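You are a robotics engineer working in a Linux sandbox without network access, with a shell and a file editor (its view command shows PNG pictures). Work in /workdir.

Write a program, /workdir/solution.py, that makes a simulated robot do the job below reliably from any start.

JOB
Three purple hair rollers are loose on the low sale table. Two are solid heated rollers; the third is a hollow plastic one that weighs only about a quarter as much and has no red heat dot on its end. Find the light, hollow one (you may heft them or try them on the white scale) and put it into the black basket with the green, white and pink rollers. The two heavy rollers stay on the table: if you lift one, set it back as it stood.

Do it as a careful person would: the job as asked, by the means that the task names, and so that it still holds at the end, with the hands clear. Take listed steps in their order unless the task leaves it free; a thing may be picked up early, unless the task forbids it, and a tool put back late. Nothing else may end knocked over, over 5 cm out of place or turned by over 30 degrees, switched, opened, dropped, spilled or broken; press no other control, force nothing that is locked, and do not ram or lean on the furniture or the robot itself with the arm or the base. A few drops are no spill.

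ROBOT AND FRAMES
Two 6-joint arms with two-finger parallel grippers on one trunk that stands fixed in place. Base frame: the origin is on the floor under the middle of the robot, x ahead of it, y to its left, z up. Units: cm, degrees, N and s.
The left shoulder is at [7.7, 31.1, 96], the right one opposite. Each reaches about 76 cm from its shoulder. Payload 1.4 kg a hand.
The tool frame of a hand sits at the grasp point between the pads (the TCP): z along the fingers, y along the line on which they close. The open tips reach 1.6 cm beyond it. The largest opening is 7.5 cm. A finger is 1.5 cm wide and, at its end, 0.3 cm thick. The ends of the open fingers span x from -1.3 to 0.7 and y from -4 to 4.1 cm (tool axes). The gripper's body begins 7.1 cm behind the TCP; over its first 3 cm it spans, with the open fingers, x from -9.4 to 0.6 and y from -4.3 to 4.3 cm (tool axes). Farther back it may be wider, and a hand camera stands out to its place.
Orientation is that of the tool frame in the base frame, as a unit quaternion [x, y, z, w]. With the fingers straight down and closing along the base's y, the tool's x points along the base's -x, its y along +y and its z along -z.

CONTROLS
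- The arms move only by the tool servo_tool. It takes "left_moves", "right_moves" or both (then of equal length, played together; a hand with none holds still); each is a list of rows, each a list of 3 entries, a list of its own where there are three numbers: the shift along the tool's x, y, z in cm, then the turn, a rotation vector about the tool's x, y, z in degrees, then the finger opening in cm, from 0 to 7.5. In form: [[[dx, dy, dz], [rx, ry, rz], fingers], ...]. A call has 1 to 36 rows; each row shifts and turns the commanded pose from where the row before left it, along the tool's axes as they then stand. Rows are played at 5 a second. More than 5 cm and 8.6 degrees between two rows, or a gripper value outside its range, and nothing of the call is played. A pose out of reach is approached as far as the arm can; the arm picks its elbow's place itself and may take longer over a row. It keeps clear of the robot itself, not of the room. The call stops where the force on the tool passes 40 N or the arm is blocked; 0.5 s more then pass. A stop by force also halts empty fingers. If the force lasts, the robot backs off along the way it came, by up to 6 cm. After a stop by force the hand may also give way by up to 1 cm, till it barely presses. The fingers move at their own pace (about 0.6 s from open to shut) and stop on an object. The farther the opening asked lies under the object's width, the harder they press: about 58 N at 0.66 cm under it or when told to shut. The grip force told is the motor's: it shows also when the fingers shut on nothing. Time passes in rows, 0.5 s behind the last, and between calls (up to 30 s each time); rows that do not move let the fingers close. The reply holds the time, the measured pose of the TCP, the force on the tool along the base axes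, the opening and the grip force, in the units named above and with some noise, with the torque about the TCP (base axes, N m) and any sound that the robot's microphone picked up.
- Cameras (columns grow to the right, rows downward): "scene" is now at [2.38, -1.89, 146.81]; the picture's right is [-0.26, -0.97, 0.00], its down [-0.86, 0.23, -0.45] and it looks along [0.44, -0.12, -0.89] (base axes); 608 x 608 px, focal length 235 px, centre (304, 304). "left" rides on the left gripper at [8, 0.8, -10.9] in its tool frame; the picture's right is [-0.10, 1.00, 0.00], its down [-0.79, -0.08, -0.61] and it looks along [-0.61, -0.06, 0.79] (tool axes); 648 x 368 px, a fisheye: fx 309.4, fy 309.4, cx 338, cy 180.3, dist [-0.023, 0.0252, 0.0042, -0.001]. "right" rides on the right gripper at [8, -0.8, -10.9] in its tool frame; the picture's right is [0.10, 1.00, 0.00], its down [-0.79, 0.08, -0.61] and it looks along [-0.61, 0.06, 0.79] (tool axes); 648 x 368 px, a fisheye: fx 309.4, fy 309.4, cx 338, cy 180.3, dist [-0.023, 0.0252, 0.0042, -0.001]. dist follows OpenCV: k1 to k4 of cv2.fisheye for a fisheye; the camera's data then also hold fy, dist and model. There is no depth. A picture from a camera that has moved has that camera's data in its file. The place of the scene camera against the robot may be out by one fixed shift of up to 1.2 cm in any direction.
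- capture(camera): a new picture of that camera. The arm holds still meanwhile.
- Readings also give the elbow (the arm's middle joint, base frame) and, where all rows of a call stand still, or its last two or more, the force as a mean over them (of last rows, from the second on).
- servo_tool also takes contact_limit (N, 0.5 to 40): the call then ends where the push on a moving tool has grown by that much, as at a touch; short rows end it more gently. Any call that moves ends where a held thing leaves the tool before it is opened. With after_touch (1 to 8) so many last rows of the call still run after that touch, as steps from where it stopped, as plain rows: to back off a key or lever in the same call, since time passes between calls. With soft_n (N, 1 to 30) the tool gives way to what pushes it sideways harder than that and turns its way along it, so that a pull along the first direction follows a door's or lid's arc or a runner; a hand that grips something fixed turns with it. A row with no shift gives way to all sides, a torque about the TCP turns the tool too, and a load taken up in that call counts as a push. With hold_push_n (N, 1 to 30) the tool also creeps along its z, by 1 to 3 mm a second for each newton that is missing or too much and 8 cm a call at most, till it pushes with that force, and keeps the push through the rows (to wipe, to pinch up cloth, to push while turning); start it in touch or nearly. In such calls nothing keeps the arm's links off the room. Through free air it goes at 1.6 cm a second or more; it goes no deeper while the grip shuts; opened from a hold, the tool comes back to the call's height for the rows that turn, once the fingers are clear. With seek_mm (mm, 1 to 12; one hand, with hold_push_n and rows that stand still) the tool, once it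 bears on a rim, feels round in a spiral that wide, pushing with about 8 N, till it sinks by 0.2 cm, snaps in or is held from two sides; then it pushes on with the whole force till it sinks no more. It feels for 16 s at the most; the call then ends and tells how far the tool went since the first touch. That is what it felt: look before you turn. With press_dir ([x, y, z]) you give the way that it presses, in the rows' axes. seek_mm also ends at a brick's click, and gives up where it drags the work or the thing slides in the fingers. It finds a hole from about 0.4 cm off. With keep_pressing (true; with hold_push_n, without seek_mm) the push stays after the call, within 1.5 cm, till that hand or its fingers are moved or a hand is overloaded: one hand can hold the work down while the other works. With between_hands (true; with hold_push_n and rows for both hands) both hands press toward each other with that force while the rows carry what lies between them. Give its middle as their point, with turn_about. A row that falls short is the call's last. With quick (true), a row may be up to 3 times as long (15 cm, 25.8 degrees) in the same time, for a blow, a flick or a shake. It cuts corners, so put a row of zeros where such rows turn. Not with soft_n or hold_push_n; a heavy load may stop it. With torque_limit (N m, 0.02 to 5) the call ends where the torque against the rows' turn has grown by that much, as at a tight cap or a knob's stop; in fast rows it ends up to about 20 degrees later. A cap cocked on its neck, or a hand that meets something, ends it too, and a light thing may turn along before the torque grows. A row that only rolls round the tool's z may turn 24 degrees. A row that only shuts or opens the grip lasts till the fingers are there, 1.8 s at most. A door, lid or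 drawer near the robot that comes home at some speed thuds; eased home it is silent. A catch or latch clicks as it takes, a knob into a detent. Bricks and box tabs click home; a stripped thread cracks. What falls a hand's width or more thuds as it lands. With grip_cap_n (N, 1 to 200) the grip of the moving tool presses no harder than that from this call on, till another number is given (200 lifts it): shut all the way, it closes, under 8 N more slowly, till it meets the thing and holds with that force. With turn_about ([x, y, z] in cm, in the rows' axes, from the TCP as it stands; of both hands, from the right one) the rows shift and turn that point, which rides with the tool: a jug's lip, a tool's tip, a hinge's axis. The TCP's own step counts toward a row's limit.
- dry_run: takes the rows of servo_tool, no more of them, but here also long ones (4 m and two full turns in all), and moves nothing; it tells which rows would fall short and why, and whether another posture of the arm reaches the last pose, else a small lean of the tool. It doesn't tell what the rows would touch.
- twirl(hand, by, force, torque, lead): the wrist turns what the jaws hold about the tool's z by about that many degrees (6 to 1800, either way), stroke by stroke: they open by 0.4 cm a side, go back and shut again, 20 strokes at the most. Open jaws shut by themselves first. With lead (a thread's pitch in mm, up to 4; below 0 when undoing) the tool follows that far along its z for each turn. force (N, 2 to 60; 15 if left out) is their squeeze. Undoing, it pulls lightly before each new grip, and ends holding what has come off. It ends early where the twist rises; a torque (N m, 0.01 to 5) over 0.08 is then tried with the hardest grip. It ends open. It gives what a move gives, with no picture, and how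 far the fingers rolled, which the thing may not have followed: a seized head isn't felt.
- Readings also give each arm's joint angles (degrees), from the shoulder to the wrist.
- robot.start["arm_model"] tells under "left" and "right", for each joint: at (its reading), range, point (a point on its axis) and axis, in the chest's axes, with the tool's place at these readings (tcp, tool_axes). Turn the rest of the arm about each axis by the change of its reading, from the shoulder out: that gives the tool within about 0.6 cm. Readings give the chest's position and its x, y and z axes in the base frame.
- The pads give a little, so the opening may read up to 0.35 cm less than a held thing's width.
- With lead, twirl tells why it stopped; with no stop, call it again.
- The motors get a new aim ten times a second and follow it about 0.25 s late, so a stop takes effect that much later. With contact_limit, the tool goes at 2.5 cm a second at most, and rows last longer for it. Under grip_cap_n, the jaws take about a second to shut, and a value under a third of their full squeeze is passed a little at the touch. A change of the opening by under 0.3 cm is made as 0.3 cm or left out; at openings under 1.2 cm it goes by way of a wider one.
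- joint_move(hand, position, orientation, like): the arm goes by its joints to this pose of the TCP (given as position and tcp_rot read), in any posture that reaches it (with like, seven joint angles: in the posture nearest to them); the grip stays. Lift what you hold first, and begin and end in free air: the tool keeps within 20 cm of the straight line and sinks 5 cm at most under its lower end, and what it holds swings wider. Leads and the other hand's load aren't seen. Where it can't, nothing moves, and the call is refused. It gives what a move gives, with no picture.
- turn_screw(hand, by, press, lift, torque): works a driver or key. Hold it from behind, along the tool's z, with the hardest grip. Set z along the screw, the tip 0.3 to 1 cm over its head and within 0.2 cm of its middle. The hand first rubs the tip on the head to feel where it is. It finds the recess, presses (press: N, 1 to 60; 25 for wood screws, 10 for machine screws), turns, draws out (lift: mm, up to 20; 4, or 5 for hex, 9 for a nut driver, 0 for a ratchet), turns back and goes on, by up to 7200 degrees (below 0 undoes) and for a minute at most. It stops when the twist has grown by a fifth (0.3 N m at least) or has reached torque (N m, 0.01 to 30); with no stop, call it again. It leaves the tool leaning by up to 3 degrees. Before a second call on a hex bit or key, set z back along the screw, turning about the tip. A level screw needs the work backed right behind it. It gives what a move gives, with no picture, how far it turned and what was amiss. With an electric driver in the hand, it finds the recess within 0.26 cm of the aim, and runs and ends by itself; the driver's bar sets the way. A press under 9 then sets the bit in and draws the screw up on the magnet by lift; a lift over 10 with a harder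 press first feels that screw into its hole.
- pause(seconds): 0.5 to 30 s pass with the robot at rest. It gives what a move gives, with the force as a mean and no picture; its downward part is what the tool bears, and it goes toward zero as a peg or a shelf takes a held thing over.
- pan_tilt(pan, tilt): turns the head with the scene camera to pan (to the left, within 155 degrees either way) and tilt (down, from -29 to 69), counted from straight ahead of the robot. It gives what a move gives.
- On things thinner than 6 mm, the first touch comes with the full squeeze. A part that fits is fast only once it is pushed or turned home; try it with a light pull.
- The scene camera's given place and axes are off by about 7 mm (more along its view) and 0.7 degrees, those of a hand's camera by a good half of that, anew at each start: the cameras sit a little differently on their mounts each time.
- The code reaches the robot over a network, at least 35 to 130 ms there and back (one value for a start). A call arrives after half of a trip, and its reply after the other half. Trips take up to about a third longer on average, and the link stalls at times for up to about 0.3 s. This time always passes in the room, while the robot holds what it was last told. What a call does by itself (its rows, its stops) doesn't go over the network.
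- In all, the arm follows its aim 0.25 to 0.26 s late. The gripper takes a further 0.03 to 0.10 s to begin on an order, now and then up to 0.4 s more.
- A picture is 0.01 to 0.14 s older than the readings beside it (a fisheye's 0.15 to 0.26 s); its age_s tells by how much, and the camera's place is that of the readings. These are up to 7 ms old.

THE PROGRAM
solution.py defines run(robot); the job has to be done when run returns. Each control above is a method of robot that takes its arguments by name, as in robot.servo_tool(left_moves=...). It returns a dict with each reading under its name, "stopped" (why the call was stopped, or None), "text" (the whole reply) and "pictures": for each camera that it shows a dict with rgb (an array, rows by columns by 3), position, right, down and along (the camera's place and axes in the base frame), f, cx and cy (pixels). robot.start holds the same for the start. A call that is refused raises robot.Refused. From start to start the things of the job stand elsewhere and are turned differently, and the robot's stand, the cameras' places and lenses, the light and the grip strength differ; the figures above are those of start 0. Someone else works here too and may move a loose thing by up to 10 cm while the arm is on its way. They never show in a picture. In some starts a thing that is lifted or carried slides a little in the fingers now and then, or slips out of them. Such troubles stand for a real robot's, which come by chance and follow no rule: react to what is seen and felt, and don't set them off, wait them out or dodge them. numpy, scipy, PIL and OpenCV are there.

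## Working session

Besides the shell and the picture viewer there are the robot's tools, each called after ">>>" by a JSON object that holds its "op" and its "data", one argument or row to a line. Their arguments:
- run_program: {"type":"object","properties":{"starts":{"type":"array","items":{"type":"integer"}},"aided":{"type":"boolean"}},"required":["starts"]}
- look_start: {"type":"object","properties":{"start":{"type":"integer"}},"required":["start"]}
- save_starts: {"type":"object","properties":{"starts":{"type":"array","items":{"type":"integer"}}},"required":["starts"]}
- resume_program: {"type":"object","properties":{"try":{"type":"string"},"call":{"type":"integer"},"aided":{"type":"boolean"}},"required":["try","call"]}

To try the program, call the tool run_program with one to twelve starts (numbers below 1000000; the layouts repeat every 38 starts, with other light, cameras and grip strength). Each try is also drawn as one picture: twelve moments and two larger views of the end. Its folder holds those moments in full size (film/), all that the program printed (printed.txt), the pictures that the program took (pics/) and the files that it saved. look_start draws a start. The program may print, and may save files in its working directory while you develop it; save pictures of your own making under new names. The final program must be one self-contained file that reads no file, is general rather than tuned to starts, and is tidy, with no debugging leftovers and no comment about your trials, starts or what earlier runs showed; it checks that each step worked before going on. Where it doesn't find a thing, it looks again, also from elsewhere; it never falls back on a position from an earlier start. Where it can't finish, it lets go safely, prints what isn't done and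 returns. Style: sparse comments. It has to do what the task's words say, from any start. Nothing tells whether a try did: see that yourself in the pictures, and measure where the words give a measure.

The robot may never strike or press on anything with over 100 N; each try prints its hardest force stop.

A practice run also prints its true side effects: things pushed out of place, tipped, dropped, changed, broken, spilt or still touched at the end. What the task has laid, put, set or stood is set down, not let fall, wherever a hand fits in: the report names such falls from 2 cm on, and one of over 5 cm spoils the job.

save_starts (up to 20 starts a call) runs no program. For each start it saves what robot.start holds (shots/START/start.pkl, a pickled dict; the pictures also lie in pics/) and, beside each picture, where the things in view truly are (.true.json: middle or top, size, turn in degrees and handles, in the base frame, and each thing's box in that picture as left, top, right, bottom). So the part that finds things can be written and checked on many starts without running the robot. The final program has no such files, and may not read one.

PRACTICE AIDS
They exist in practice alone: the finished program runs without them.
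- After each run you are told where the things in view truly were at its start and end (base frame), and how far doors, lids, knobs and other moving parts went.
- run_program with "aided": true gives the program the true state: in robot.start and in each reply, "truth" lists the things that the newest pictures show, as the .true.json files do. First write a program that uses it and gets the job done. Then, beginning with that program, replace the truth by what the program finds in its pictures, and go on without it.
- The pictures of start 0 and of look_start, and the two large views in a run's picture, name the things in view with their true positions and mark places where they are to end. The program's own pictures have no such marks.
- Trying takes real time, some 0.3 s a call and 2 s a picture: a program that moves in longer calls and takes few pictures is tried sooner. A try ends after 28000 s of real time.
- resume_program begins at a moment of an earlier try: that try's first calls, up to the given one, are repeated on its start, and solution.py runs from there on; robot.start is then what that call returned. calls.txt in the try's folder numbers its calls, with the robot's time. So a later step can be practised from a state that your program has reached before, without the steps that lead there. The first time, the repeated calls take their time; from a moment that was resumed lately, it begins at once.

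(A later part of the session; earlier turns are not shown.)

View /workdir/pics/m0.png

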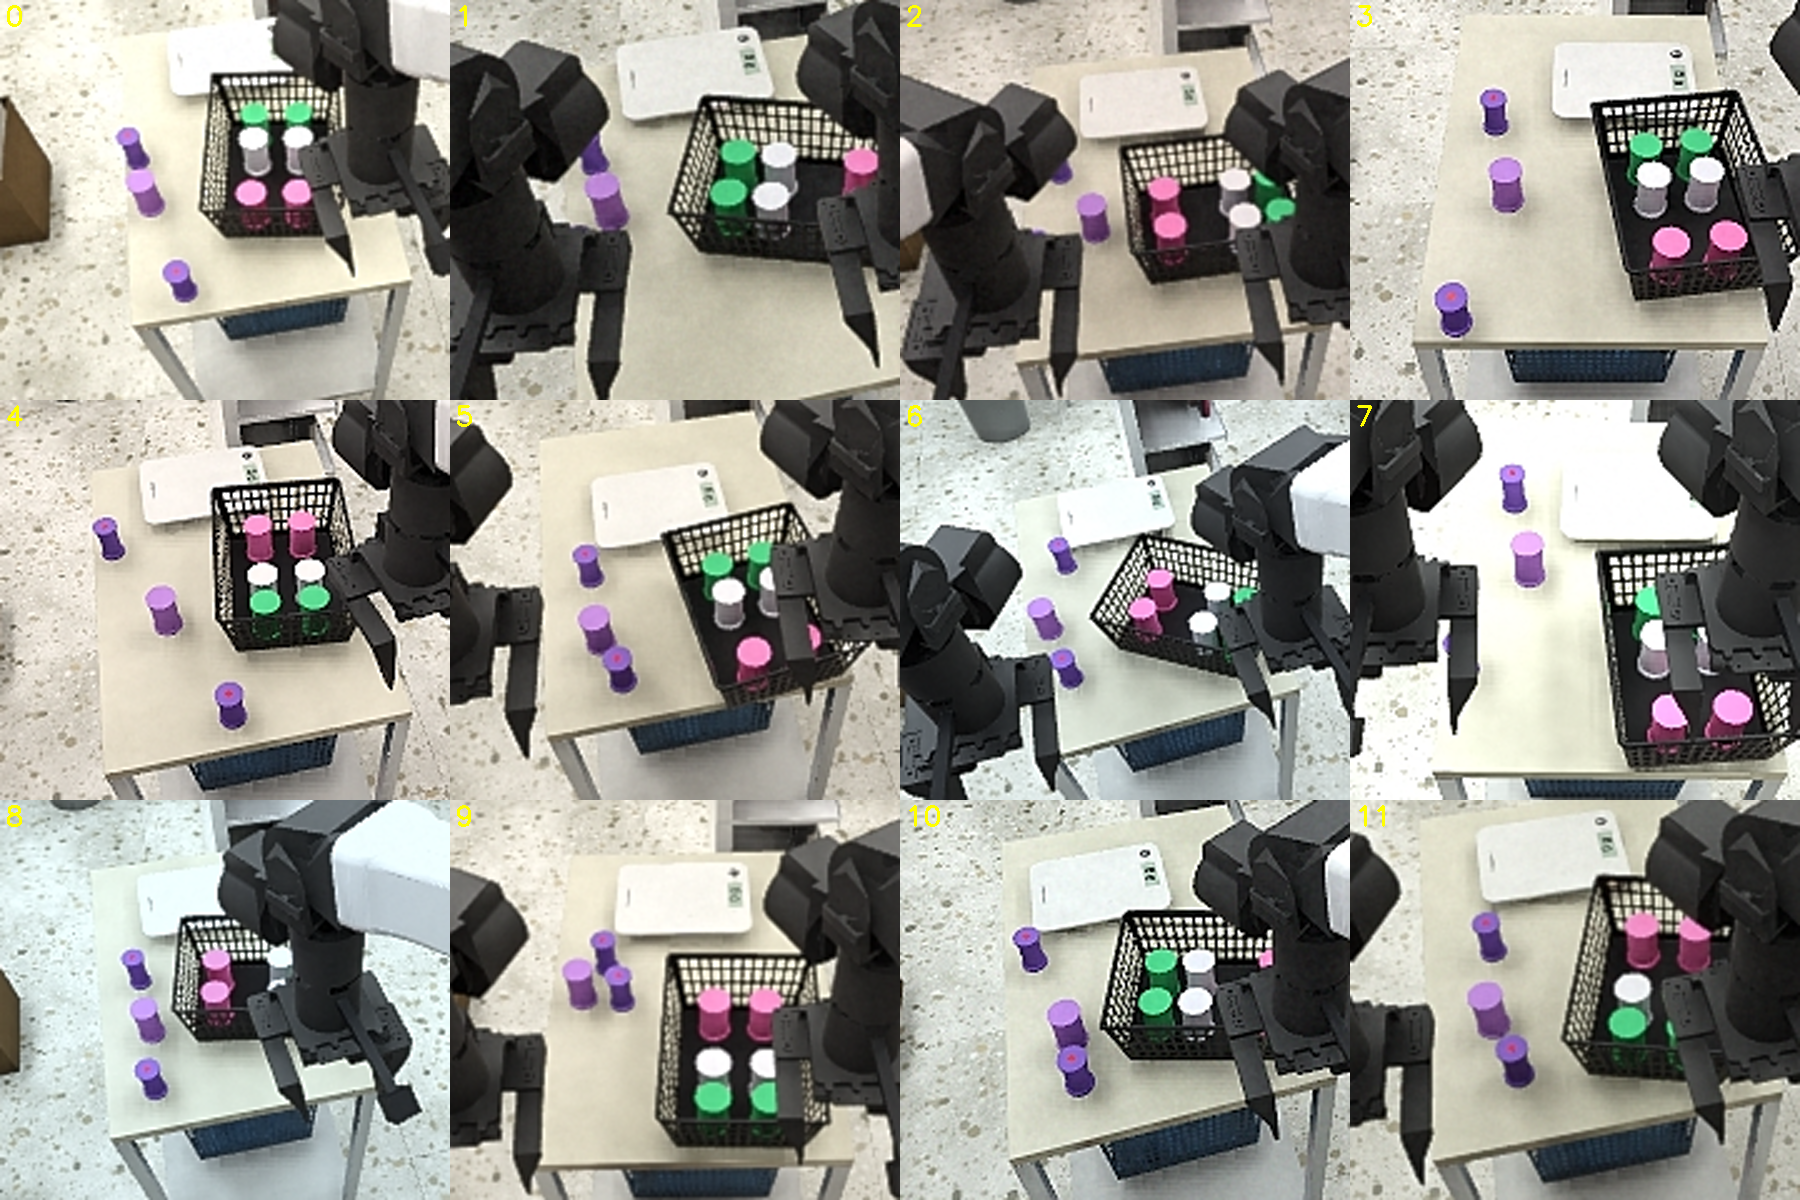

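View /workdir/pics/m2.png

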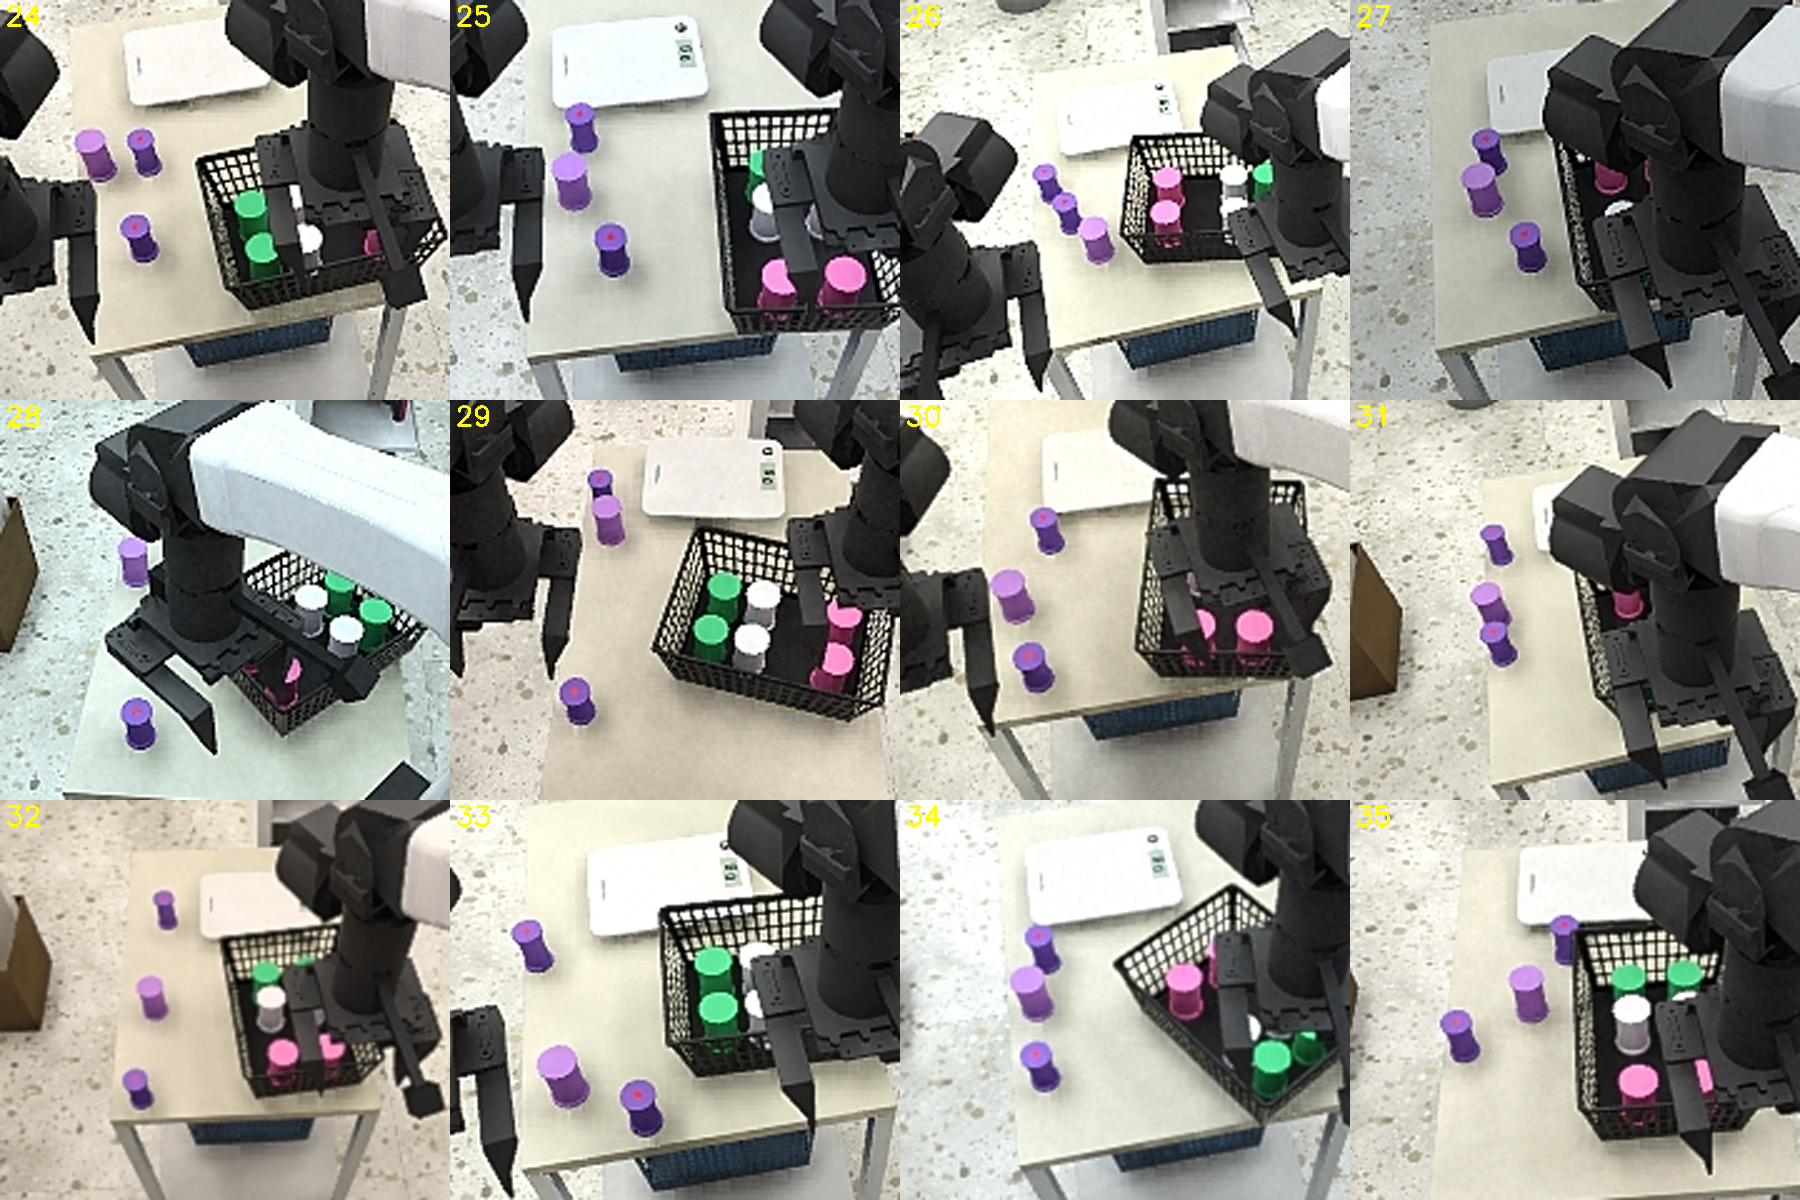

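View /workdir/shots/37/pics/000_scene.png

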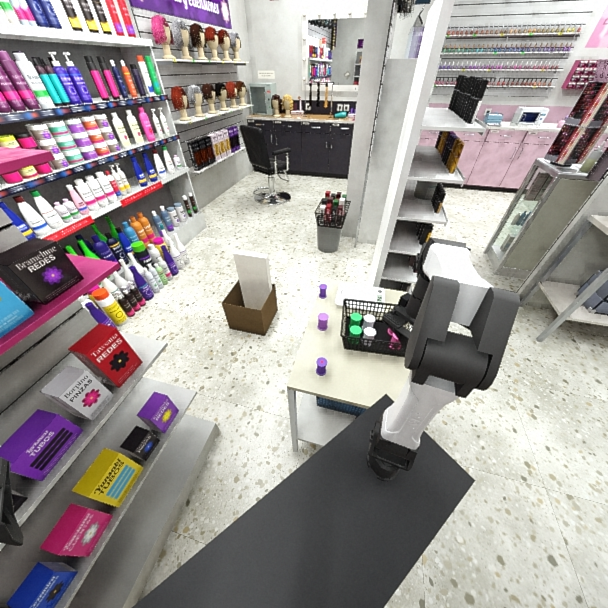

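View /workdir/shots/28/pics/000_scene.png

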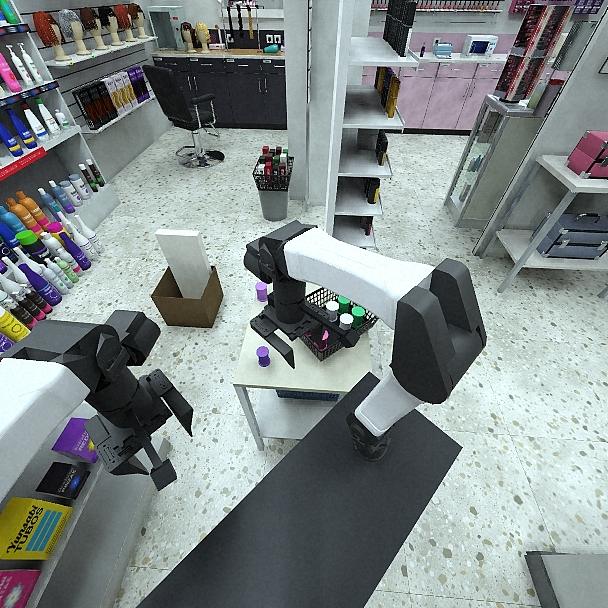

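View /workdir/shots/1/pics/000_scene.png

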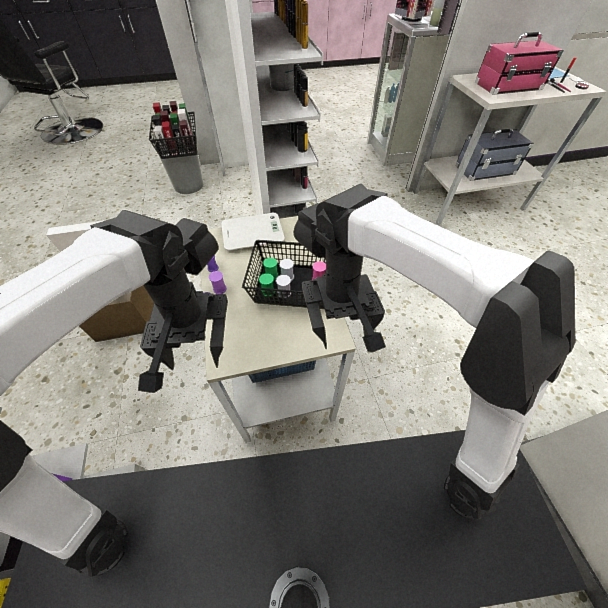

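```bash
mkdir -p /workdir/dev; cd /workdir/dev; cat > kin.py <<'E'
import numpy as np
from scipy.spatial.transform import Rotation as Rot
UP=np.array([0,0,1.])
def unit(v):
    v=np.asarray(v,float); return v/np.maximum(np.linalg.norm(v,axis=-1,keepdims=True),1e-9)
def tool_rot(heading,tilt,roll=0.):
    h,t,r=np.broadcast_arrays(*[np.radians(np.asarray(a,float)) for a in (heading,tilt,roll)])
    z=np.stack([np.sin(t)*np.cos(h),np.sin(t)*np.sin(h),-np.cos(t)],-1)
    y=np.stack([-np.sin(h),np.cos(h),0*h],-1)
    x=np.cross(y,z)
    c,s=np.cos(r)[...,None],np.sin(r)[...,None]
    return np.stack([c*x+s*y,c*y-s*x,z],-1)
def ik(side,p,R):
    sg=1 if side=='left' else -1
    w=p-R@np.array([4.45,0,16.6])-np.array([6,30*sg,96.])
    az=np.arctan2(w[...,1],w[...,0]); r=np.hypot(w[...,0],w[...,1])-2
    e=np.stack([np.cos(az),np.sin(az),0*az],-1); n=np.stack([-np.sin(az),np.cos(az),0*az],-1)
    x,z=R[...,0],R[...,2]
    a4=np.arctan2((z*e).sum(-1),z[...,2])%(2*np.pi)
    b=np.arcsin(np.clip((z*n).sum(-1),-1,1))
    r4=r-7.4*np.sin(a4); h4=w[...,2]-7.4*np.cos(a4)
    d=np.hypot(r4,h4); L1,L2=26.4,25.22
    bend=np.arccos(np.clip((d*d-L1*L1-L2*L2)/(2*L1*L2),-1,1))
    q2=np.arctan2(r4,h4)-np.arctan2(L2*np.sin(bend),L1+L2*np.cos(bend))
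    q3=bend+np.radians(13.78); q4=a4-q2-q3
    x0=e*np.cos(a4)[...,None]-UP*np.sin(a4)[...,None]
    y0=np.cross(z,x0)
    q6=np.arctan2((x*y0).sum(-1),(x*x0).sum(-1))
    q=np.degrees(np.stack([-sg*az,q2,0*az,q3,q4,np.pi/2+sg*b,-sg*q6],-1))
    return q,L1+L2-d
E
cat > t1.py <<'E'
from kin import *
import pickle,json
for i in (0,28,37):
    s=pickle.load(open(f'../shots/{i}/start.pkl','rb'))
    for h in('left','right'):
        q,m=ik(h,np.array(s[h+'_position']),Rot.from_quat(s[h+'_tcp_rot']).as_matrix())
        print(q.round(1),s[h+'_joint angles'],m)
def mintilt(side,p):
    sg=1 if side=='left' else -1
    h=np.degrees(np.arctan2(p[1]-30*sg,p[0]-6))
    t=np.arange(0,91.)
    q,m=ik(side,np.array(p),tool_rot(h,t))
    ok=m>0.5
    return t[ok][0] if ok.any() else 99, np.hypot(p[0]-6,p[1]-30*sg), h
for i in range(38):
    th={}
    for c in ['scene','left','right']:
        for t in json.load(open(f'../shots/{i}/pics/000_{c}.true.json'))['things']: th[(t['name'],tuple(t['centre']))]=t
    r=[t for t in th.values() if t['name']=='hair roller' and t['centre'][2]<73.3][0]
    b=[t for t in th.values() if t['name']=='roller basket'][0]
    a=np.radians(b['yaw']); sl=np.array(b['centre'][:2])+2.65*np.array([np.cos(a),np.sin(a)])
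    print(i,'roller L %2d %.1f'%mintilt('left',[*r['centre'][:2],75])[:2],'R %2d %.1f'%mintilt('right',[*r['centre'][:2],75])[:2],' slot L %2d %.1f'%mintilt('left',[*sl,76])[:2],'R %2d %.1f h %.0f'%mintilt('right',[*sl,76]),'yaw',b['yaw'])
E
python3 t1.py
```

```text
[-33.6   5.    0.   97.3  77.6  90.7 -33.4] [-33.7, 4.9, 0.0, 97.4, 77.6, 90.6, -33.5] 13.119459909322515
[28.1 10.7  0.  90.4 78.6 89.5 28.1] [28.2, 10.6, 0.0, 90.4, 78.6, 89.5, 28.2] 11.105988428026315
[50.5 30.7 -0.  62.4 86.5 89.5 50.4] [50.6, 30.6, 0.0, 62.6, 86.4, 89.6, 50.4] 4.580139037146218
[-1.000e-01 -7.600e+00 -0.000e+00  1.094e+02  7.820e+01  8.970e+01
 -7.000e-01] [-0.1, -7.6, 0.0, 109.3, 78.4, 89.6, -0.8] 16.92880374301928
[-0.3  3.7  0.  98.2 77.7 89.7 -0.3] [-0.2, 3.7, 0.0, 98.2, 77.8, 89.6, -0.2] 13.391836575221546
[-58.7   0.7  -0.  101.6  77.3  90.5 -58.6] [-58.8, 0.6, 0.0, 101.7, 77.3, 90.5, -58.8] 14.437075456142367
0 roller L 33 62.4 R 65 72.4  slot L 52 69.1 R 29 60.7 h 20 yaw 167.0
1 roller L 43 66.0 R 99 80.7  slot L 72 73.8 R 44 66.3 h 19 yaw -103.0
2 roller L 46 67.0 R 74 73.9  slot L 65 72.5 R 42 65.7 h 20 yaw 93.0
3 roller L 51 68.6 R 55 69.9  slot L 80 74.7 R 16 54.9 h 9 yaw -178.0
4 roller L 55 70.0 R 51 68.9  slot L 99 83.5 R 45 66.9 h 8 yaw -12.0
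5 roller L 20 57.0 R 48 67.8  slot L 42 65.6 R 13 53.6 h 20 yaw -170.0
6 roller L 57 70.5 R 99 80.0  slot L 70 73.5 R 39 64.4 h 18 yaw 54.0
7 roller L 56 70.2 R 66 72.7  slot L 37 63.8 R  0 45.9 h 17 yaw -178.0
8 roller L 48 67.7 R 54 69.6  slot L 99 77.7 R 39 64.7 h 13 yaw 74.0
9 roller L 53 69.3 R 99 82.0  slot L 45 66.7 R 29 60.4 h 23 yaw -3.0
10 roller L 37 63.7 R 53 69.5  slot L 74 74.1 R 25 59.1 h 13 yaw -107.0
11 roller L 37 63.7 R 51 68.7  slot L 99 75.8 R 29 60.5 h 12 yaw -19.0
12 roller L 29 60.6 R 99 76.6  slot L 27 59.9 R 13 53.7 h 27 yaw -88.0
13 roller L 27 59.7 R 31 61.3  slot L 38 64.3 R  0 47.4 h 17 yaw -170.0
14 roller L 48 67.9 R 57 70.5  slot L 58 70.9 R 26 59.4 h 17 yaw 179.0
15 roller L 35 63.2 R 24 58.7  slot L 99 76.8 R 20 56.9 h 8 yaw -1.0
16 roller L 24 58.7 R 59 71.0  slot L 49 68.3 R 34 62.5 h 22 yaw 166.0
17 roller L 59 71.0 R 50 68.5  slot L 99 78.3 R 34 62.7 h 11 yaw -6.0
18 roller L 39 64.5 R 99 81.5  slot L 54 69.9 R 40 64.8 h 22 yaw -57.0
19 roller L 20 56.7 R 99 74.6  slot L 31 61.2 R 20 56.7 h 27 yaw 96.0
20 roller L 18 56.0 R 37 63.9  slot L 49 68.1 R 28 60.0 h 21 yaw -3.0
21 roller L 34 62.8 R 71 73.5  slot L 76 74.3 R 35 63.0 h 16 yaw 10.0
22 roller L 15 54.6 R 47 67.5  slot L 42 65.7 R  9 52.2 h 19 yaw -69.0
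23 roller L 68 73.1 R 99 78.1  slot L 99 82.6 R 48 67.9 h 10 yaw -6.0
24 roller L 48 67.8 R 99 80.2  slot L 43 66.0 R  3 49.7 h 17 yaw -87.0
25 roller L 27 59.9 R 50 68.3  slot L 40 64.8 R  0 45.1 h 15 yaw 177.0
26 roller L 37 63.7 R 45 66.7  slot L 69 73.3 R 30 61.2 h 16 yaw 74.0
27 roller L 47 67.5 R 69 73.3  slot L 61 71.5 R 25 59.1 h 16 yaw -3.0
28 roller L 99 98.6 R 36 63.2  slot L 99 89.8 R  0 40.7 h -35 yaw 83.0
29 roller L 37 63.7 R 99 75.3  slot L 27 59.7 R  0 45.0 h 22 yaw -105.0
30 roller L 26 59.4 R 49 68.2  slot L 43 65.9 R  0 48.1 h 16 yaw 162.0
31 roller L 53 69.3 R 99 79.1  slot L 57 70.5 R 29 60.4 h 18 yaw -3.0
32 roller L 35 63.0 R 60 71.4  slot L 42 65.7 R  9 52.2 h 19 yaw -178.0
33 roller L 13 54.0 R 36 63.6  slot L 70 73.6 R 15 54.7 h 10 yaw -98.0
34 roller L 23 58.0 R 69 73.1  slot L 39 64.5 R 17 55.5 h 22 yaw 35.0
35 roller L 55 69.9 R 99 74.6  slot L 43 66.1 R 19 56.3 h 21 yaw 177.0
36 roller L 51 68.7 R 73 73.8  slot L 99 74.9 R 27 59.8 h 13 yaw -98.0
37 roller L 99 97.2 R 15 54.6  slot L 99 103.9 R  4 49.9 h -52 yaw -136.0
```

```bash
cd /workdir; cat dev/kin.py > solution.py; cat >> solution.py <<'E'
import pickle
def run(robot):
    log=[]
    def jm(h,p,R):
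        try:
            r=robot.joint_move(hand=h,position=[float(v) for v in p],orientation=[float(v) for v in Rot.from_matrix(R).as_quat()])
            print('JM',h,p,ik(h,np.array(p,float),R)[0].round(1)); print(r['text']); print(list(r.keys()))
            return r
        except robot.Refused as e:
            print('refused',e)
    jm('right',[25,-40,100],tool_rot(-20,0))
    d=unit([26,1,-33.])
    z=np.array([0,-1.,0])
    y=unit(d-(d@z)*z)
    for k,roll in enumerate((0,45,90,135,180,225,270,315)):
        R=np.stack([np.cross(y,z),y,z],1)@Rot.from_euler('z',roll,degrees=True).as_matrix()
        p=np.array([31,-10,115.])
        q,m=ik('left',p,R)
        print(roll,q.round(1),m)
        if abs(q[6])>116: continue
        r=jm('left',p,R)
        if r is None: continue
        c=robot.capture(camera='scene')
        print(c['text'])
        log.append(c)
    r=robot.servo_tool(left_moves=[[[0,0,0],[0,0,0],0]]); print(r['text'],r['pictures'].keys())
    log.append(r)
    r=robot.servo_tool(left_moves=[[[0,0,0],[0,0,0],4]]); print(r['text'],r['pictures'].keys())
    log.append(r)
    r=robot.servo_tool(left_moves=[[[0,0,0],[0,0,0],7.5]]); print(r['text'],r['pictures'].keys())
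    log.append(r)
    for i in range(3):
        r=robot.servo_tool(right_moves=[[[0,0,0],[0,0,0],7.5]]); print(r['text'],r['pictures'].keys())
    r=robot.servo_tool(right_moves=[[[0,0,-1],[0,0,0],7.5]]*3); print(r['text'],r['pictures'].keys())
    r=robot.servo_tool(right_moves=[[[0,0,1],[0,0,0],7.5]]*3); print(r['text'],r['pictures'].keys())
    r=robot.dry_run(right_moves=[[[-40,0,0],[0,0,0],7.5]]); print(r)
    pickle.dump(log,open('log.pkl','wb'))
E
```

```text
(no output)
```

>>> {"op": "run_program", "data": {
  "starts": [1],
  "aided": true
}}

```text
start 1: the program ran to its end; ended at 16 s after 20 calls; force stops 0; side effects: none; picture: runs/003_start1/film.png
truly, at the start (base frame, cm): hair roller middle [70.9, 17.9, 73.2], turned 110.0 degrees; roller basket middle [69.4, -6.2, 75.0], turned -103.0 degrees; heated roller middle [63.3, 20.6, 73.0], turned 3.0 degrees; heated roller middle [80.5, 20.7, 73.0], turned -125.0 degrees; hair roller middle [64.2, -13.1, 73.5], turned -103.0 degrees; hair roller middle [66.6, -2.8, 73.5], turned -103.0 degrees
truly, at the end (base frame, cm): hair roller middle [70.9, 17.9, 73.2], turned 110.0 degrees; roller basket middle [69.4, -6.2, 75.0], turned -103.0 degrees; heated roller middle [63.3, 20.6, 73.0], turned 3.0 degrees; heated roller middle [80.5, 20.7, 73.0], turned -125.0 degrees
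ft_tcp_rot: [-0.042, 0.706, -0.705, -0.04]
left_ft_force: [-1.6, 1.3, -0.9]
left_torque: [0.0, 0.02, 0.0]
left_opening: 7.49
left_gripper_force: 0.1
left_joint angles: [38.7, 8.3, 0.0, 112.9, -31.1, 38.9, 96.6]
left_elbow: [10.49, 26.4, 122.11]
right_position: [24.84, -39.98, 102.81]
right_tcp_rot: [0.172, 0.985, -0.004, -0.003]
right_ft_force: [-1.8, 1.5, -1.2]
right_torque: [-0.06, -0.02, -0.02]
right_opening: 7.49
right_gripper_force: 0.0
right_joint angles: [-26.2, -2.3, 0.0, 95.9, 86.6, 90.6, -6.4]
right_elbow: [6.9, -30.41, 122.41]
right joints allow a turn about the tool's z of: [100.0, -90.0]
chest position: [0.01, -0.01, 95.99]
chest axes: [[1.0, 0.0, 0.0], [0.0, 1.0, 0.0], [0.0, 0.0, 1.0]]
head pan, tilt: [-7.6, 52.9] dict_keys([])
time_s: 15.9
left_position: [30.82, -9.92, 115.05]
left_tcp_rot: [-0.042, 0.706, -0.705, -0.04]
left_ft_force: [-2.1, 2.0, -0.7]
left_torque: [0.0, -0.01, 0.03]
left_opening: 7.49
left_gripper_force: 0.2
left_joint angles: [38.7, 8.3, 0.0, 112.9, -31.1, 38.9, 96.6]
left_elbow: [10.49, 26.4, 122.11]
right_position: [24.93, -40.05, 99.94]
right_tcp_rot: [0.172, 0.985, -0.004, -0.005]
right_ft_force: [3.0, -0.4, 0.8]
right_torque: [-0.07, 0.04, -0.01]
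right_opening: 7.49
right_gripper_force: 0.1
right_joint angles: [-26.2, -2.6, 0.0, 102.8, 80.2, 90.6, -6.4]
right_elbow: [6.7, -30.39, 122.39]
right joints allow a turn about the tool's z of: [130.0, -120.0]
chest position: [0.01, -0.01, 95.99]
chest axes: [[1.0, 0.0, 0.0], [0.0, 1.0, 0.0], [0.0, 0.0, 1.0]]
head pan, tilt: [-7.6, 52.9] dict_keys([])
{'stopped': None, 'text': 'right hand would fall short: row 1 (row 1: joint 4 at its end (1 is at the shoulder); short by 25.7 cm and 0.0 degrees; no clear posture reaches the last pose from here)', 'right hand would fall short': 'row 1 (row 1: joint 4 at its end (1 is at the shoulder); short by 25.7 cm and 0.0 degrees; no clear posture reaches the last pose from here)', 'truth': [{'name': 'hair roller', 'centre': [70.9, 17.9, 73.2], 'size': [4.4, 4.2, 6.4], 'yaw': 110.0, 'tilt': 0, 'foot_top_z': [70.0, 76.4]}, {'name': 'roller basket', 'centre': [69.4, -6.2, 75.0], 'size': [27.3, 20.3, 10.0], 'yaw': -103.0, 'tilt': 0, 'foot_top_z': [70.0, 80.0]}, {'name': 'heated roller', 'centre': [63.3, 20.6, 73.0], 'size': [3.8, 3.8, 6.0], 'yaw': 3.0, 'tilt': 0, 'foot_top_z': [70.0, 76.0]}, {'name': 'heated roller', 'centre': [80.5, 20.7, 73.0], 'size': [3.8, 3.8, 6.0], 'yaw': -125.0, 'tilt': 0, 'foot_top_z': [70.0, 76.0]}], 'pictures': {}}
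```

```bash
cd /workdir/runs/003_start1; ls . pics film; cat calls.txt | cut -c1-200; grep -E "^(JM|[0-9]+ \[|refused|time_s|left_position|right_position|left_tcp_rot|stopped)" printed.txt | cut -c1-150 | head -90; sed -n 1,24p printed.txt
```

```text
.:
calls.txt
film
film.png
log.pkl
pics
printed.txt
solution.py

film:
00_0s.png
01_3s.png
02_3s.png
03_4s.png
04_5s.png
05_5s.png
06_6s.png
07_6s.png
08_8s.png
09_14s.png
10_14s.png
11_16s.png

pics:
000_left.json
000_left.png
000_right.json
000_right.png
000_scene.json
000_scene.png
003_scene.json
003_scene.png
005_scene.json
005_scene.png
007_scene.json
007_scene.png
009_scene.json
009_scene.png
011_scene.json
011_scene.png
1 1.4 s joint_move
2 2.8 s joint_move
3 2.9 s capture
4 4.0 s joint_move
5 4.0 s capture
6 5.0 s joint_move
7 5.1 s capture
8 6.1 s joint_move
9 6.2 s capture
10 8.1 s joint_move
11 8.1 s capture
12 9.3 s servo_tool
13 10.3 s servo_tool
14 11.3 s servo_tool
15 12.0 s servo_tool
16 12.8 s servo_tool
17 13.6 s servo_tool
18 14.7 s servo_tool
19 15.9 s servo_tool
20 15.9 s dry_run
JM right [25, -40, 100] [-26.4  -2.8  -0.  102.9  79.9  90.   -6.4]
time_s: 1.4
left_position: [30.07, 14.53, 99.13]
left_tcp_rot: [-0.003, 1.0, 0.003, 0.002]
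right_position: [25.17, -40.2, 99.98]
0 [ 39.4   5.8  -0.  108.3 -24.1  39.4  51.8] 16.577873022837807
JM left [ 31. -10. 115.] [ 39.4   5.8  -0.  108.3 -24.1  39.4  51.8]
time_s: 2.8
left_position: [31.36, -10.15, 114.8]
left_tcp_rot: [0.23, 0.67, -0.666, 0.234]
right_position: [25.13, -40.16, 99.93]
45 [ 42.5   0.4  -0.  110.2 -20.6  42.5   6.8] 17.198115641343833
JM left [ 31. -10. 115.] [ 42.5   0.4  -0.  110.2 -20.6  42.5   6.8]
time_s: 4.0
left_position: [31.25, -10.13, 115.1]
left_tcp_rot: [-0.468, -0.528, 0.529, -0.471]
right_position: [25.14, -40.16, 99.93]
90 [ 46.4  -4.4  -0.  116.9 -22.5  46.4 -38.2] 19.528631463147974
JM left [ 31. -10. 115.] [ 46.4  -4.4  -0.  116.9 -22.5  46.4 -38.2]
time_s: 5.0
left_position: [31.2, -10.08, 114.77]
left_tcp_rot: [0.636, 0.31, -0.311, 0.634]
right_position: [25.13, -40.16, 99.93]
135 [ 48.7  -5.5  -0.  124.8 -29.3  48.7 -83.2] 22.382535704480336
JM left [ 31. -10. 115.] [ 48.7  -5.5  -0.  124.8 -29.3  48.7 -83.2]
time_s: 6.1
left_position: [31.22, -10.08, 114.74]
left_tcp_rot: [0.709, 0.044, -0.046, 0.702]
right_position: [25.13, -40.16, 99.93]
180 [  47.4   -1.5   -0.   129.   -37.5   47.4 -128.2] 23.964546070366925
225 [  43.7    4.6   -0.   126.9  -41.5   43.7 -173.2] 23.142214784543352
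270 [ 40.1   8.7  -0.  119.9 -38.6  40.1 141.8] 20.56979573931174
315 [ 38.5   9.   -0.  112.3 -31.3  38.5  96.8] 17.914653347118964
JM left [ 31. -10. 115.] [ 38.5   9.   -0.  112.3 -31.3  38.5  96.8]
time_s: 8.1
left_position: [30.82, -9.92, 115.01]
left_tcp_rot: [-0.042, 0.706, -0.705, -0.039]
right_position: [25.14, -40.16, 99.93]
time_s: 9.3
left_position: [30.82, -9.92, 115.05]
left_tcp_rot: [-0.042, 0.706, -0.705, -0.04]
right_position: [25.13, -40.16, 99.93]
time_s: 10.3
left_position: [30.82, -9.92, 115.05]
left_tcp_rot: [-0.042, 0.706, -0.705, -0.04]
right_position: [25.13, -40.16, 99.93]
time_s: 11.3
left_position: [30.82, -9.92, 115.05]
left_tcp_rot: [-0.042, 0.706, -0.705, -0.04]
right_position: [25.13, -40.16, 99.93]
time_s: 12.0
left_position: [30.82, -9.92, 115.05]
left_tcp_rot: [-0.042, 0.706, -0.705, -0.04]
right_position: [25.13, -40.16, 99.93]
time_s: 12.8
left_position: [30.82, -9.92, 115.05]
left_tcp_rot: [-0.042, 0.706, -0.705, -0.04]
right_position: [25.13, -40.16, 99.93]
time_s: 13.6
left_position: [30.82, -9.92, 115.05]
left_tcp_rot: [-0.042, 0.706, -0.705, -0.04]
right_position: [25.13, -40.16, 99.93]
time_s: 14.7
left_position: [30.82, -9.92, 115.05]
left_tcp_rot: [-0.042, 0.706, -0.705, -0.04]
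right_position: [24.84, -39.98, 102.81]
time_s: 15.9
left_position: [30.82, -9.92, 115.05]
left_tcp_rot: [-0.042, 0.706, -0.705, -0.04]
right_position: [24.93, -40.05, 99.94]
JM right [25, -40, 100] [-26.4  -2.8  -0.  102.9  79.9  90.   -6.4]
time_s: 1.4
left_position: [30.07, 14.53, 99.13]
left_tcp_rot: [-0.003, 1.0, 0.003, 0.002]
left_ft_force: [0.1, -0.7, 0.6]
left_torque: [-0.01, -0.01, 0.0]
left_opening: 7.49
left_gripper_force: 0.0
left_joint angles: [28.7, 11.3, 0.0, 89.5, 79.1, 90.3, 29.0]
left_elbow: [12.3, 26.5, 121.91]
right_position: [25.17, -40.2, 99.98]
right_tcp_rot: [0.172, 0.985, -0.004, -0.001]
right_ft_force: [3.7, -1.4, 2.2]
right_torque: [-0.06, 0.01, -0.06]
right_opening: 7.49
right_gripper_force: 0.0
right_joint angles: [-26.2, -2.4, 0.0, 102.5, 79.9, 90.5, -6.5]
right_elbow: [6.82, -30.4, 122.39]
chest position: [0.0, -0.01, 95.99]
chest axes: [[1.0, -0.0001, 0.0], [0.0001, 1.0, 0.0], [0.0, 0.0, 1.0]]
head pan, tilt: [-7.6, 52.9]
['stopped', 'text', 'time_s', 'left_position', 'left_tcp_rot', 'left_ft_force', 'left_torque', 'left_opening', 'left_gripper_force', 'left_joint angles', 'left_elbow', 'right_position', 'right_tcp_rot', 'right_ft_force', 'right_torque', 'right_opening', 'right_gripper_force', 'right_joint angles', 'right_elbow', 'chest position', 'chest axes', 'head pan, tilt', 'truth', 'pictures']
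0 [ 39.4   5.8  -0.  108.3 -24.1  39.4  51.8] 16.577873022837807
JM left [ 31. -10. 115.] [ 39.4   5.8  -0.  108.3 -24.1  39.4  51.8]
```

```bash
cd /workdir/dev; cat > t2.py <<'E'
from kin import *
import pickle,cv2
log=pickle.load(open('../runs/003_start1/log.pkl','rb'))
def proj(p,P):
    d=np.asarray(P,float)-p['position']
    x,y,z=d@p['right'],d@p['down'],d@p['along']
    return np.stack([p['cx']+p['f']*x/z,p['cy']+p['f']*y/z],-1)
tiles=[]
for k,c in enumerate(log[:5]):
    p=c['pictures']['scene']; t=np.array(c['left_position']); R=Rot.from_quat(c['left_tcp_rot']).as_matrix()
    # rectify on the tool plane that faces the camera
    v=R.T@(p['position']-t); print(v.round(1))
    S=22
    zz,aa=np.meshgrid(np.arange(-26*S,4*S)/S,np.arange(-13*S,13*S)/S)
    if abs(v[1])>abs(v[0]): P=np.stack([aa,0*aa,zz],-1)
    else: P=np.stack([0*aa,aa,zz],-1)
    uv=proj(p,P@R.T+t).astype(np.float32)
    im=cv2.remap(p['rgb'],uv[...,0],uv[...,1],cv2.INTER_CUBIC)
    im=(255*(im/255.)**0.55).astype(np.uint8)
    for z in range(-25,5,5): cv2.line(im,((z+26)*S,0),((z+26)*S,2000),(255,0,0),1); cv2.putText(im,str(z),((z+26)*S+2,14),0,.5,(255,0,0))
    for a in range(-10,11,5): cv2.line(im,(0,(a+13)*S),(2000,(a+13)*S),(255,0,0),1); cv2.putText(im,str(a),(2,(a+13)*S-2),0,.5,(255,0,0))
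    tiles.append(im)
tiles.append(im*0)
cv2.imwrite('../pics/g.png',np.vstack([np.hstack(tiles[:3]),np.hstack(tiles[3:])])[...,::-1])
E
python3 t2.py
```

```text
Traceback (most recent call last):
  File "/workdir/dev/t2.py", line 10, in <module>
    p=c['pictures']['scene']; t=np.array(c['left_position']); R=Rot.from_quat(c['left_tcp_rot']).as_matrix()
                                         ~^^^^^^^^^^^^^^^^^
KeyError: 'left_position'
```

View /workdir/pics/g.png

```text
The path /workdir/pics/g.png does not exist. Please provide a valid path.
```

```bash
cd /workdir/dev; python3 -c "
import pickle
log=pickle.load(open('../runs/003_start1/log.pkl','rb'))
print(log[0].keys(),log[0]['text'])"
cat > /tmp/ed.py <<'E'
s=open('t2.py').read()
s=s.replace("t=np.array(c['left_position']); R=Rot.from_quat(c['left_tcp_rot']).as_matrix()","t=np.array(PP[k][0]); R=Rot.from_quat(PP[k][1]).as_matrix()")
s=s.replace("tiles=[]","tiles=[]\nPP=[([31.36, -10.15, 114.8],[0.23, 0.67, -0.666, 0.234]),([31.25, -10.13, 115.1],[-0.468, -0.528, 0.529, -0.471]),([31.2, -10.08, 114.77],[0.636, 0.31, -0.311, 0.634]),([31.22, -10.08, 114.74],[0.709, 0.044, -0.046, 0.702]),([30.82, -9.92, 115.01],[-0.042, 0.706, -0.705, -0.039])]")
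open('t2.py','w').write(s)
E
python3 /tmp/ed.py; python3 t2.py
```

```text
dict_keys(['stopped', 'text', 'taken', 'truth', 'pictures']) taken
[  0.7 -43.1  -9.3]
[-29.7 -31.   -8.9]
[-43.1  -1.   -8.9]
[-31.3  29.7  -9.2]
[ 30.4 -29.9  -8.9]
```

View /workdir/pics/g.png

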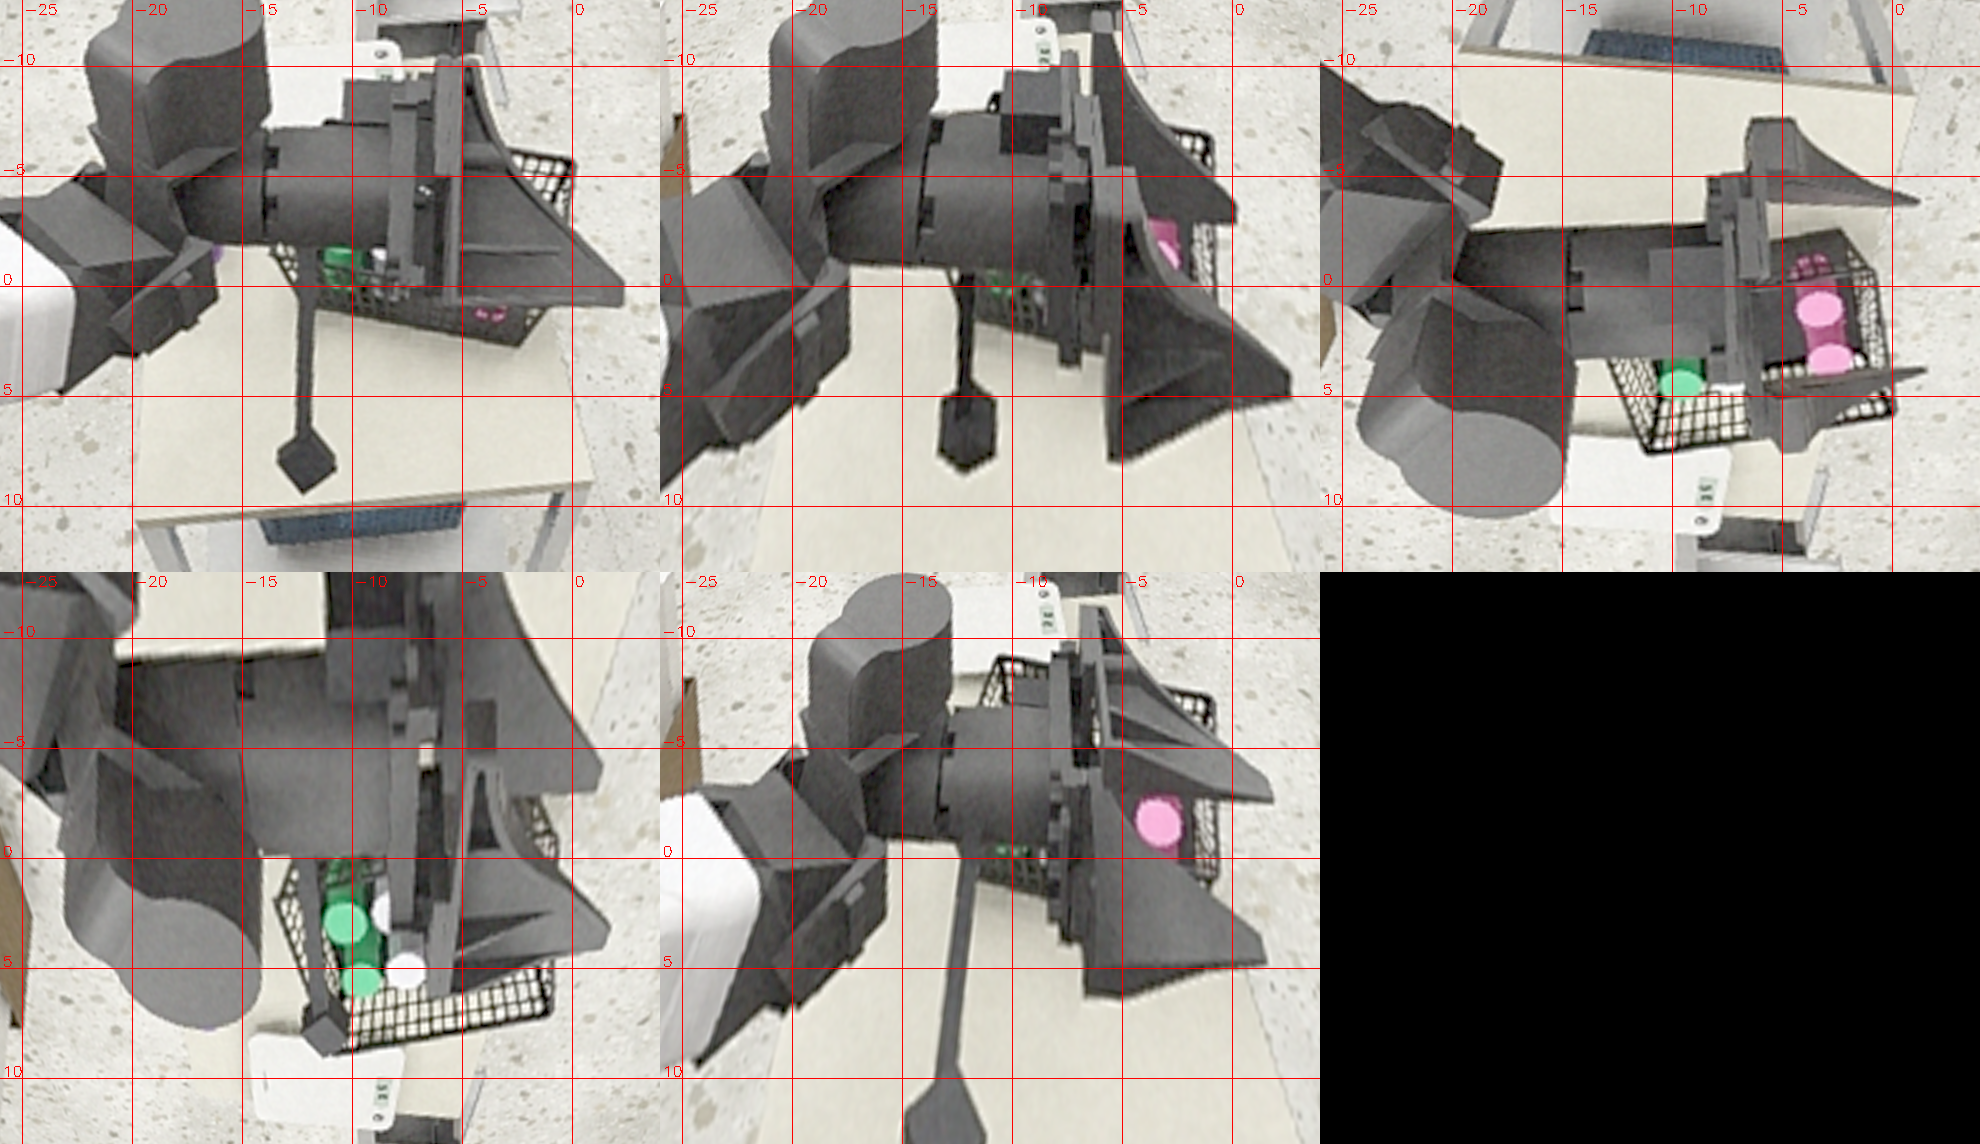

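```bash
cd /workdir; cat >> dev/kin.py <<'E'
def fk(side,q):
    sg=1 if side=='left' else -1
    q=np.radians(q); az=-sg*q[...,0]; q2,q3,q4=q[...,1],q[...,3],q[...,4]; b=sg*(q[...,5]-np.pi/2); q6=-sg*q[...,6]
    e=np.stack([np.cos(az),np.sin(az),0*az],-1); n=np.stack([-np.sin(az),np.cos(az),0*az],-1)
    d=lambda a:e*np.sin(a)[...,None]+UP*np.cos(a)[...,None]
    a4=q2+q3+q4
    w=np.array([6,30*sg,96.])+2*e+26.4*d(q2)+25.22*d(q2+q3-np.radians(13.78))+7.4*d(a4)
    z=d(a4)*np.cos(b)[...,None]+n*np.sin(b)[...,None]
    x0=d(a4+np.pi/2); y0=np.cross(z,x0)
    x=x0*np.cos(q6)[...,None]+y0*np.sin(q6)[...,None]
    R=np.stack([x,np.cross(z,x),z],-1)
    return w+R@np.array([4.45,0,16.6]),R
E
cat dev/kin.py > solution.py; cat >> solution.py <<'E'
import pickle
def run(robot):
    log=[]; st=dict(robot.start)
    def pose(h): return np.array(st[h+'_position']),Rot.from_quat(st[h+'_tcp_rot']).as_matrix()
    def go(h,p,R,op=7.5):
        p=np.array(p,float)
        p0,R0=pose(h); q0,_=ik(h,p0,R0); q1,m=ik(h,p,R)
        n=int(max(np.linalg.norm(p-p0)/2.5,Rot.from_matrix(R0.T@R).magnitude()*57.3/5,1))+1
        P,RR=fk(h,q0+(q1-q0)*np.linspace(0,1,n+1)[:,None])
        rows=[[(RR[i].T@(P[i+1]-P[i])).tolist(),Rot.from_matrix(RR[i].T@RR[i+1]).as_rotvec(degrees=True).tolist(),op] for i in range(n)]
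        r=robot.servo_tool(**{h+'_moves':rows}); st.update(r)
        p1,R1=pose(h)
        print(h,p,'slack %.1f'%m,'err',(p1-p).round(2),Rot.from_matrix(R1@R.T).as_rotvec(degrees=True).round(1),r['stopped'],r[h+'_ft_force'])
    def snap(c):
        r=robot.capture(camera=c); log.append((c,r['pictures'][c],{k:v for k,v in st.items() if k!='pictures'},r['truth']))
    go('left',[27,33,100],tool_rot(0,0)); go('right',[27,-33,100],tool_rot(0,0)); snap('scene')
    for p,h,t in (([50,-22,95],10,10),([52,-22,90],10,10),([52,-22,90],10,10),([58,-22,88],10,30),([58,-22,88],10,30),([58,-22,88],10,30),([62,-22,88],10,35),([62,-22,88],40,45),([58,-22,88],-20,40)):
        go('right',p,tool_rot(h,t)); snap('right')
    go('right',[27,-33,100],tool_rot(0,0))
    for p,h,t in (([45,10,95],-25,10),([53,6,86],-25,25),([58,4,84],-25,35),([58,4,84],-25,35),([61,3,82],-25,55),([64,1,79],-25,55),([64,1,79],-25,55),([64,1,79],-25,55)):
        go('left',p,tool_rot(h,t)); snap('left')
    snap('scene')
    for i in range(6):
        r=robot.servo_tool(left_moves=[[[0,0,-0.1],[0,0,0],7.5]]); print(r['left_position'])
    pickle.dump(log,open('log.pkl','wb'))
E
```

```text
(no output)
```

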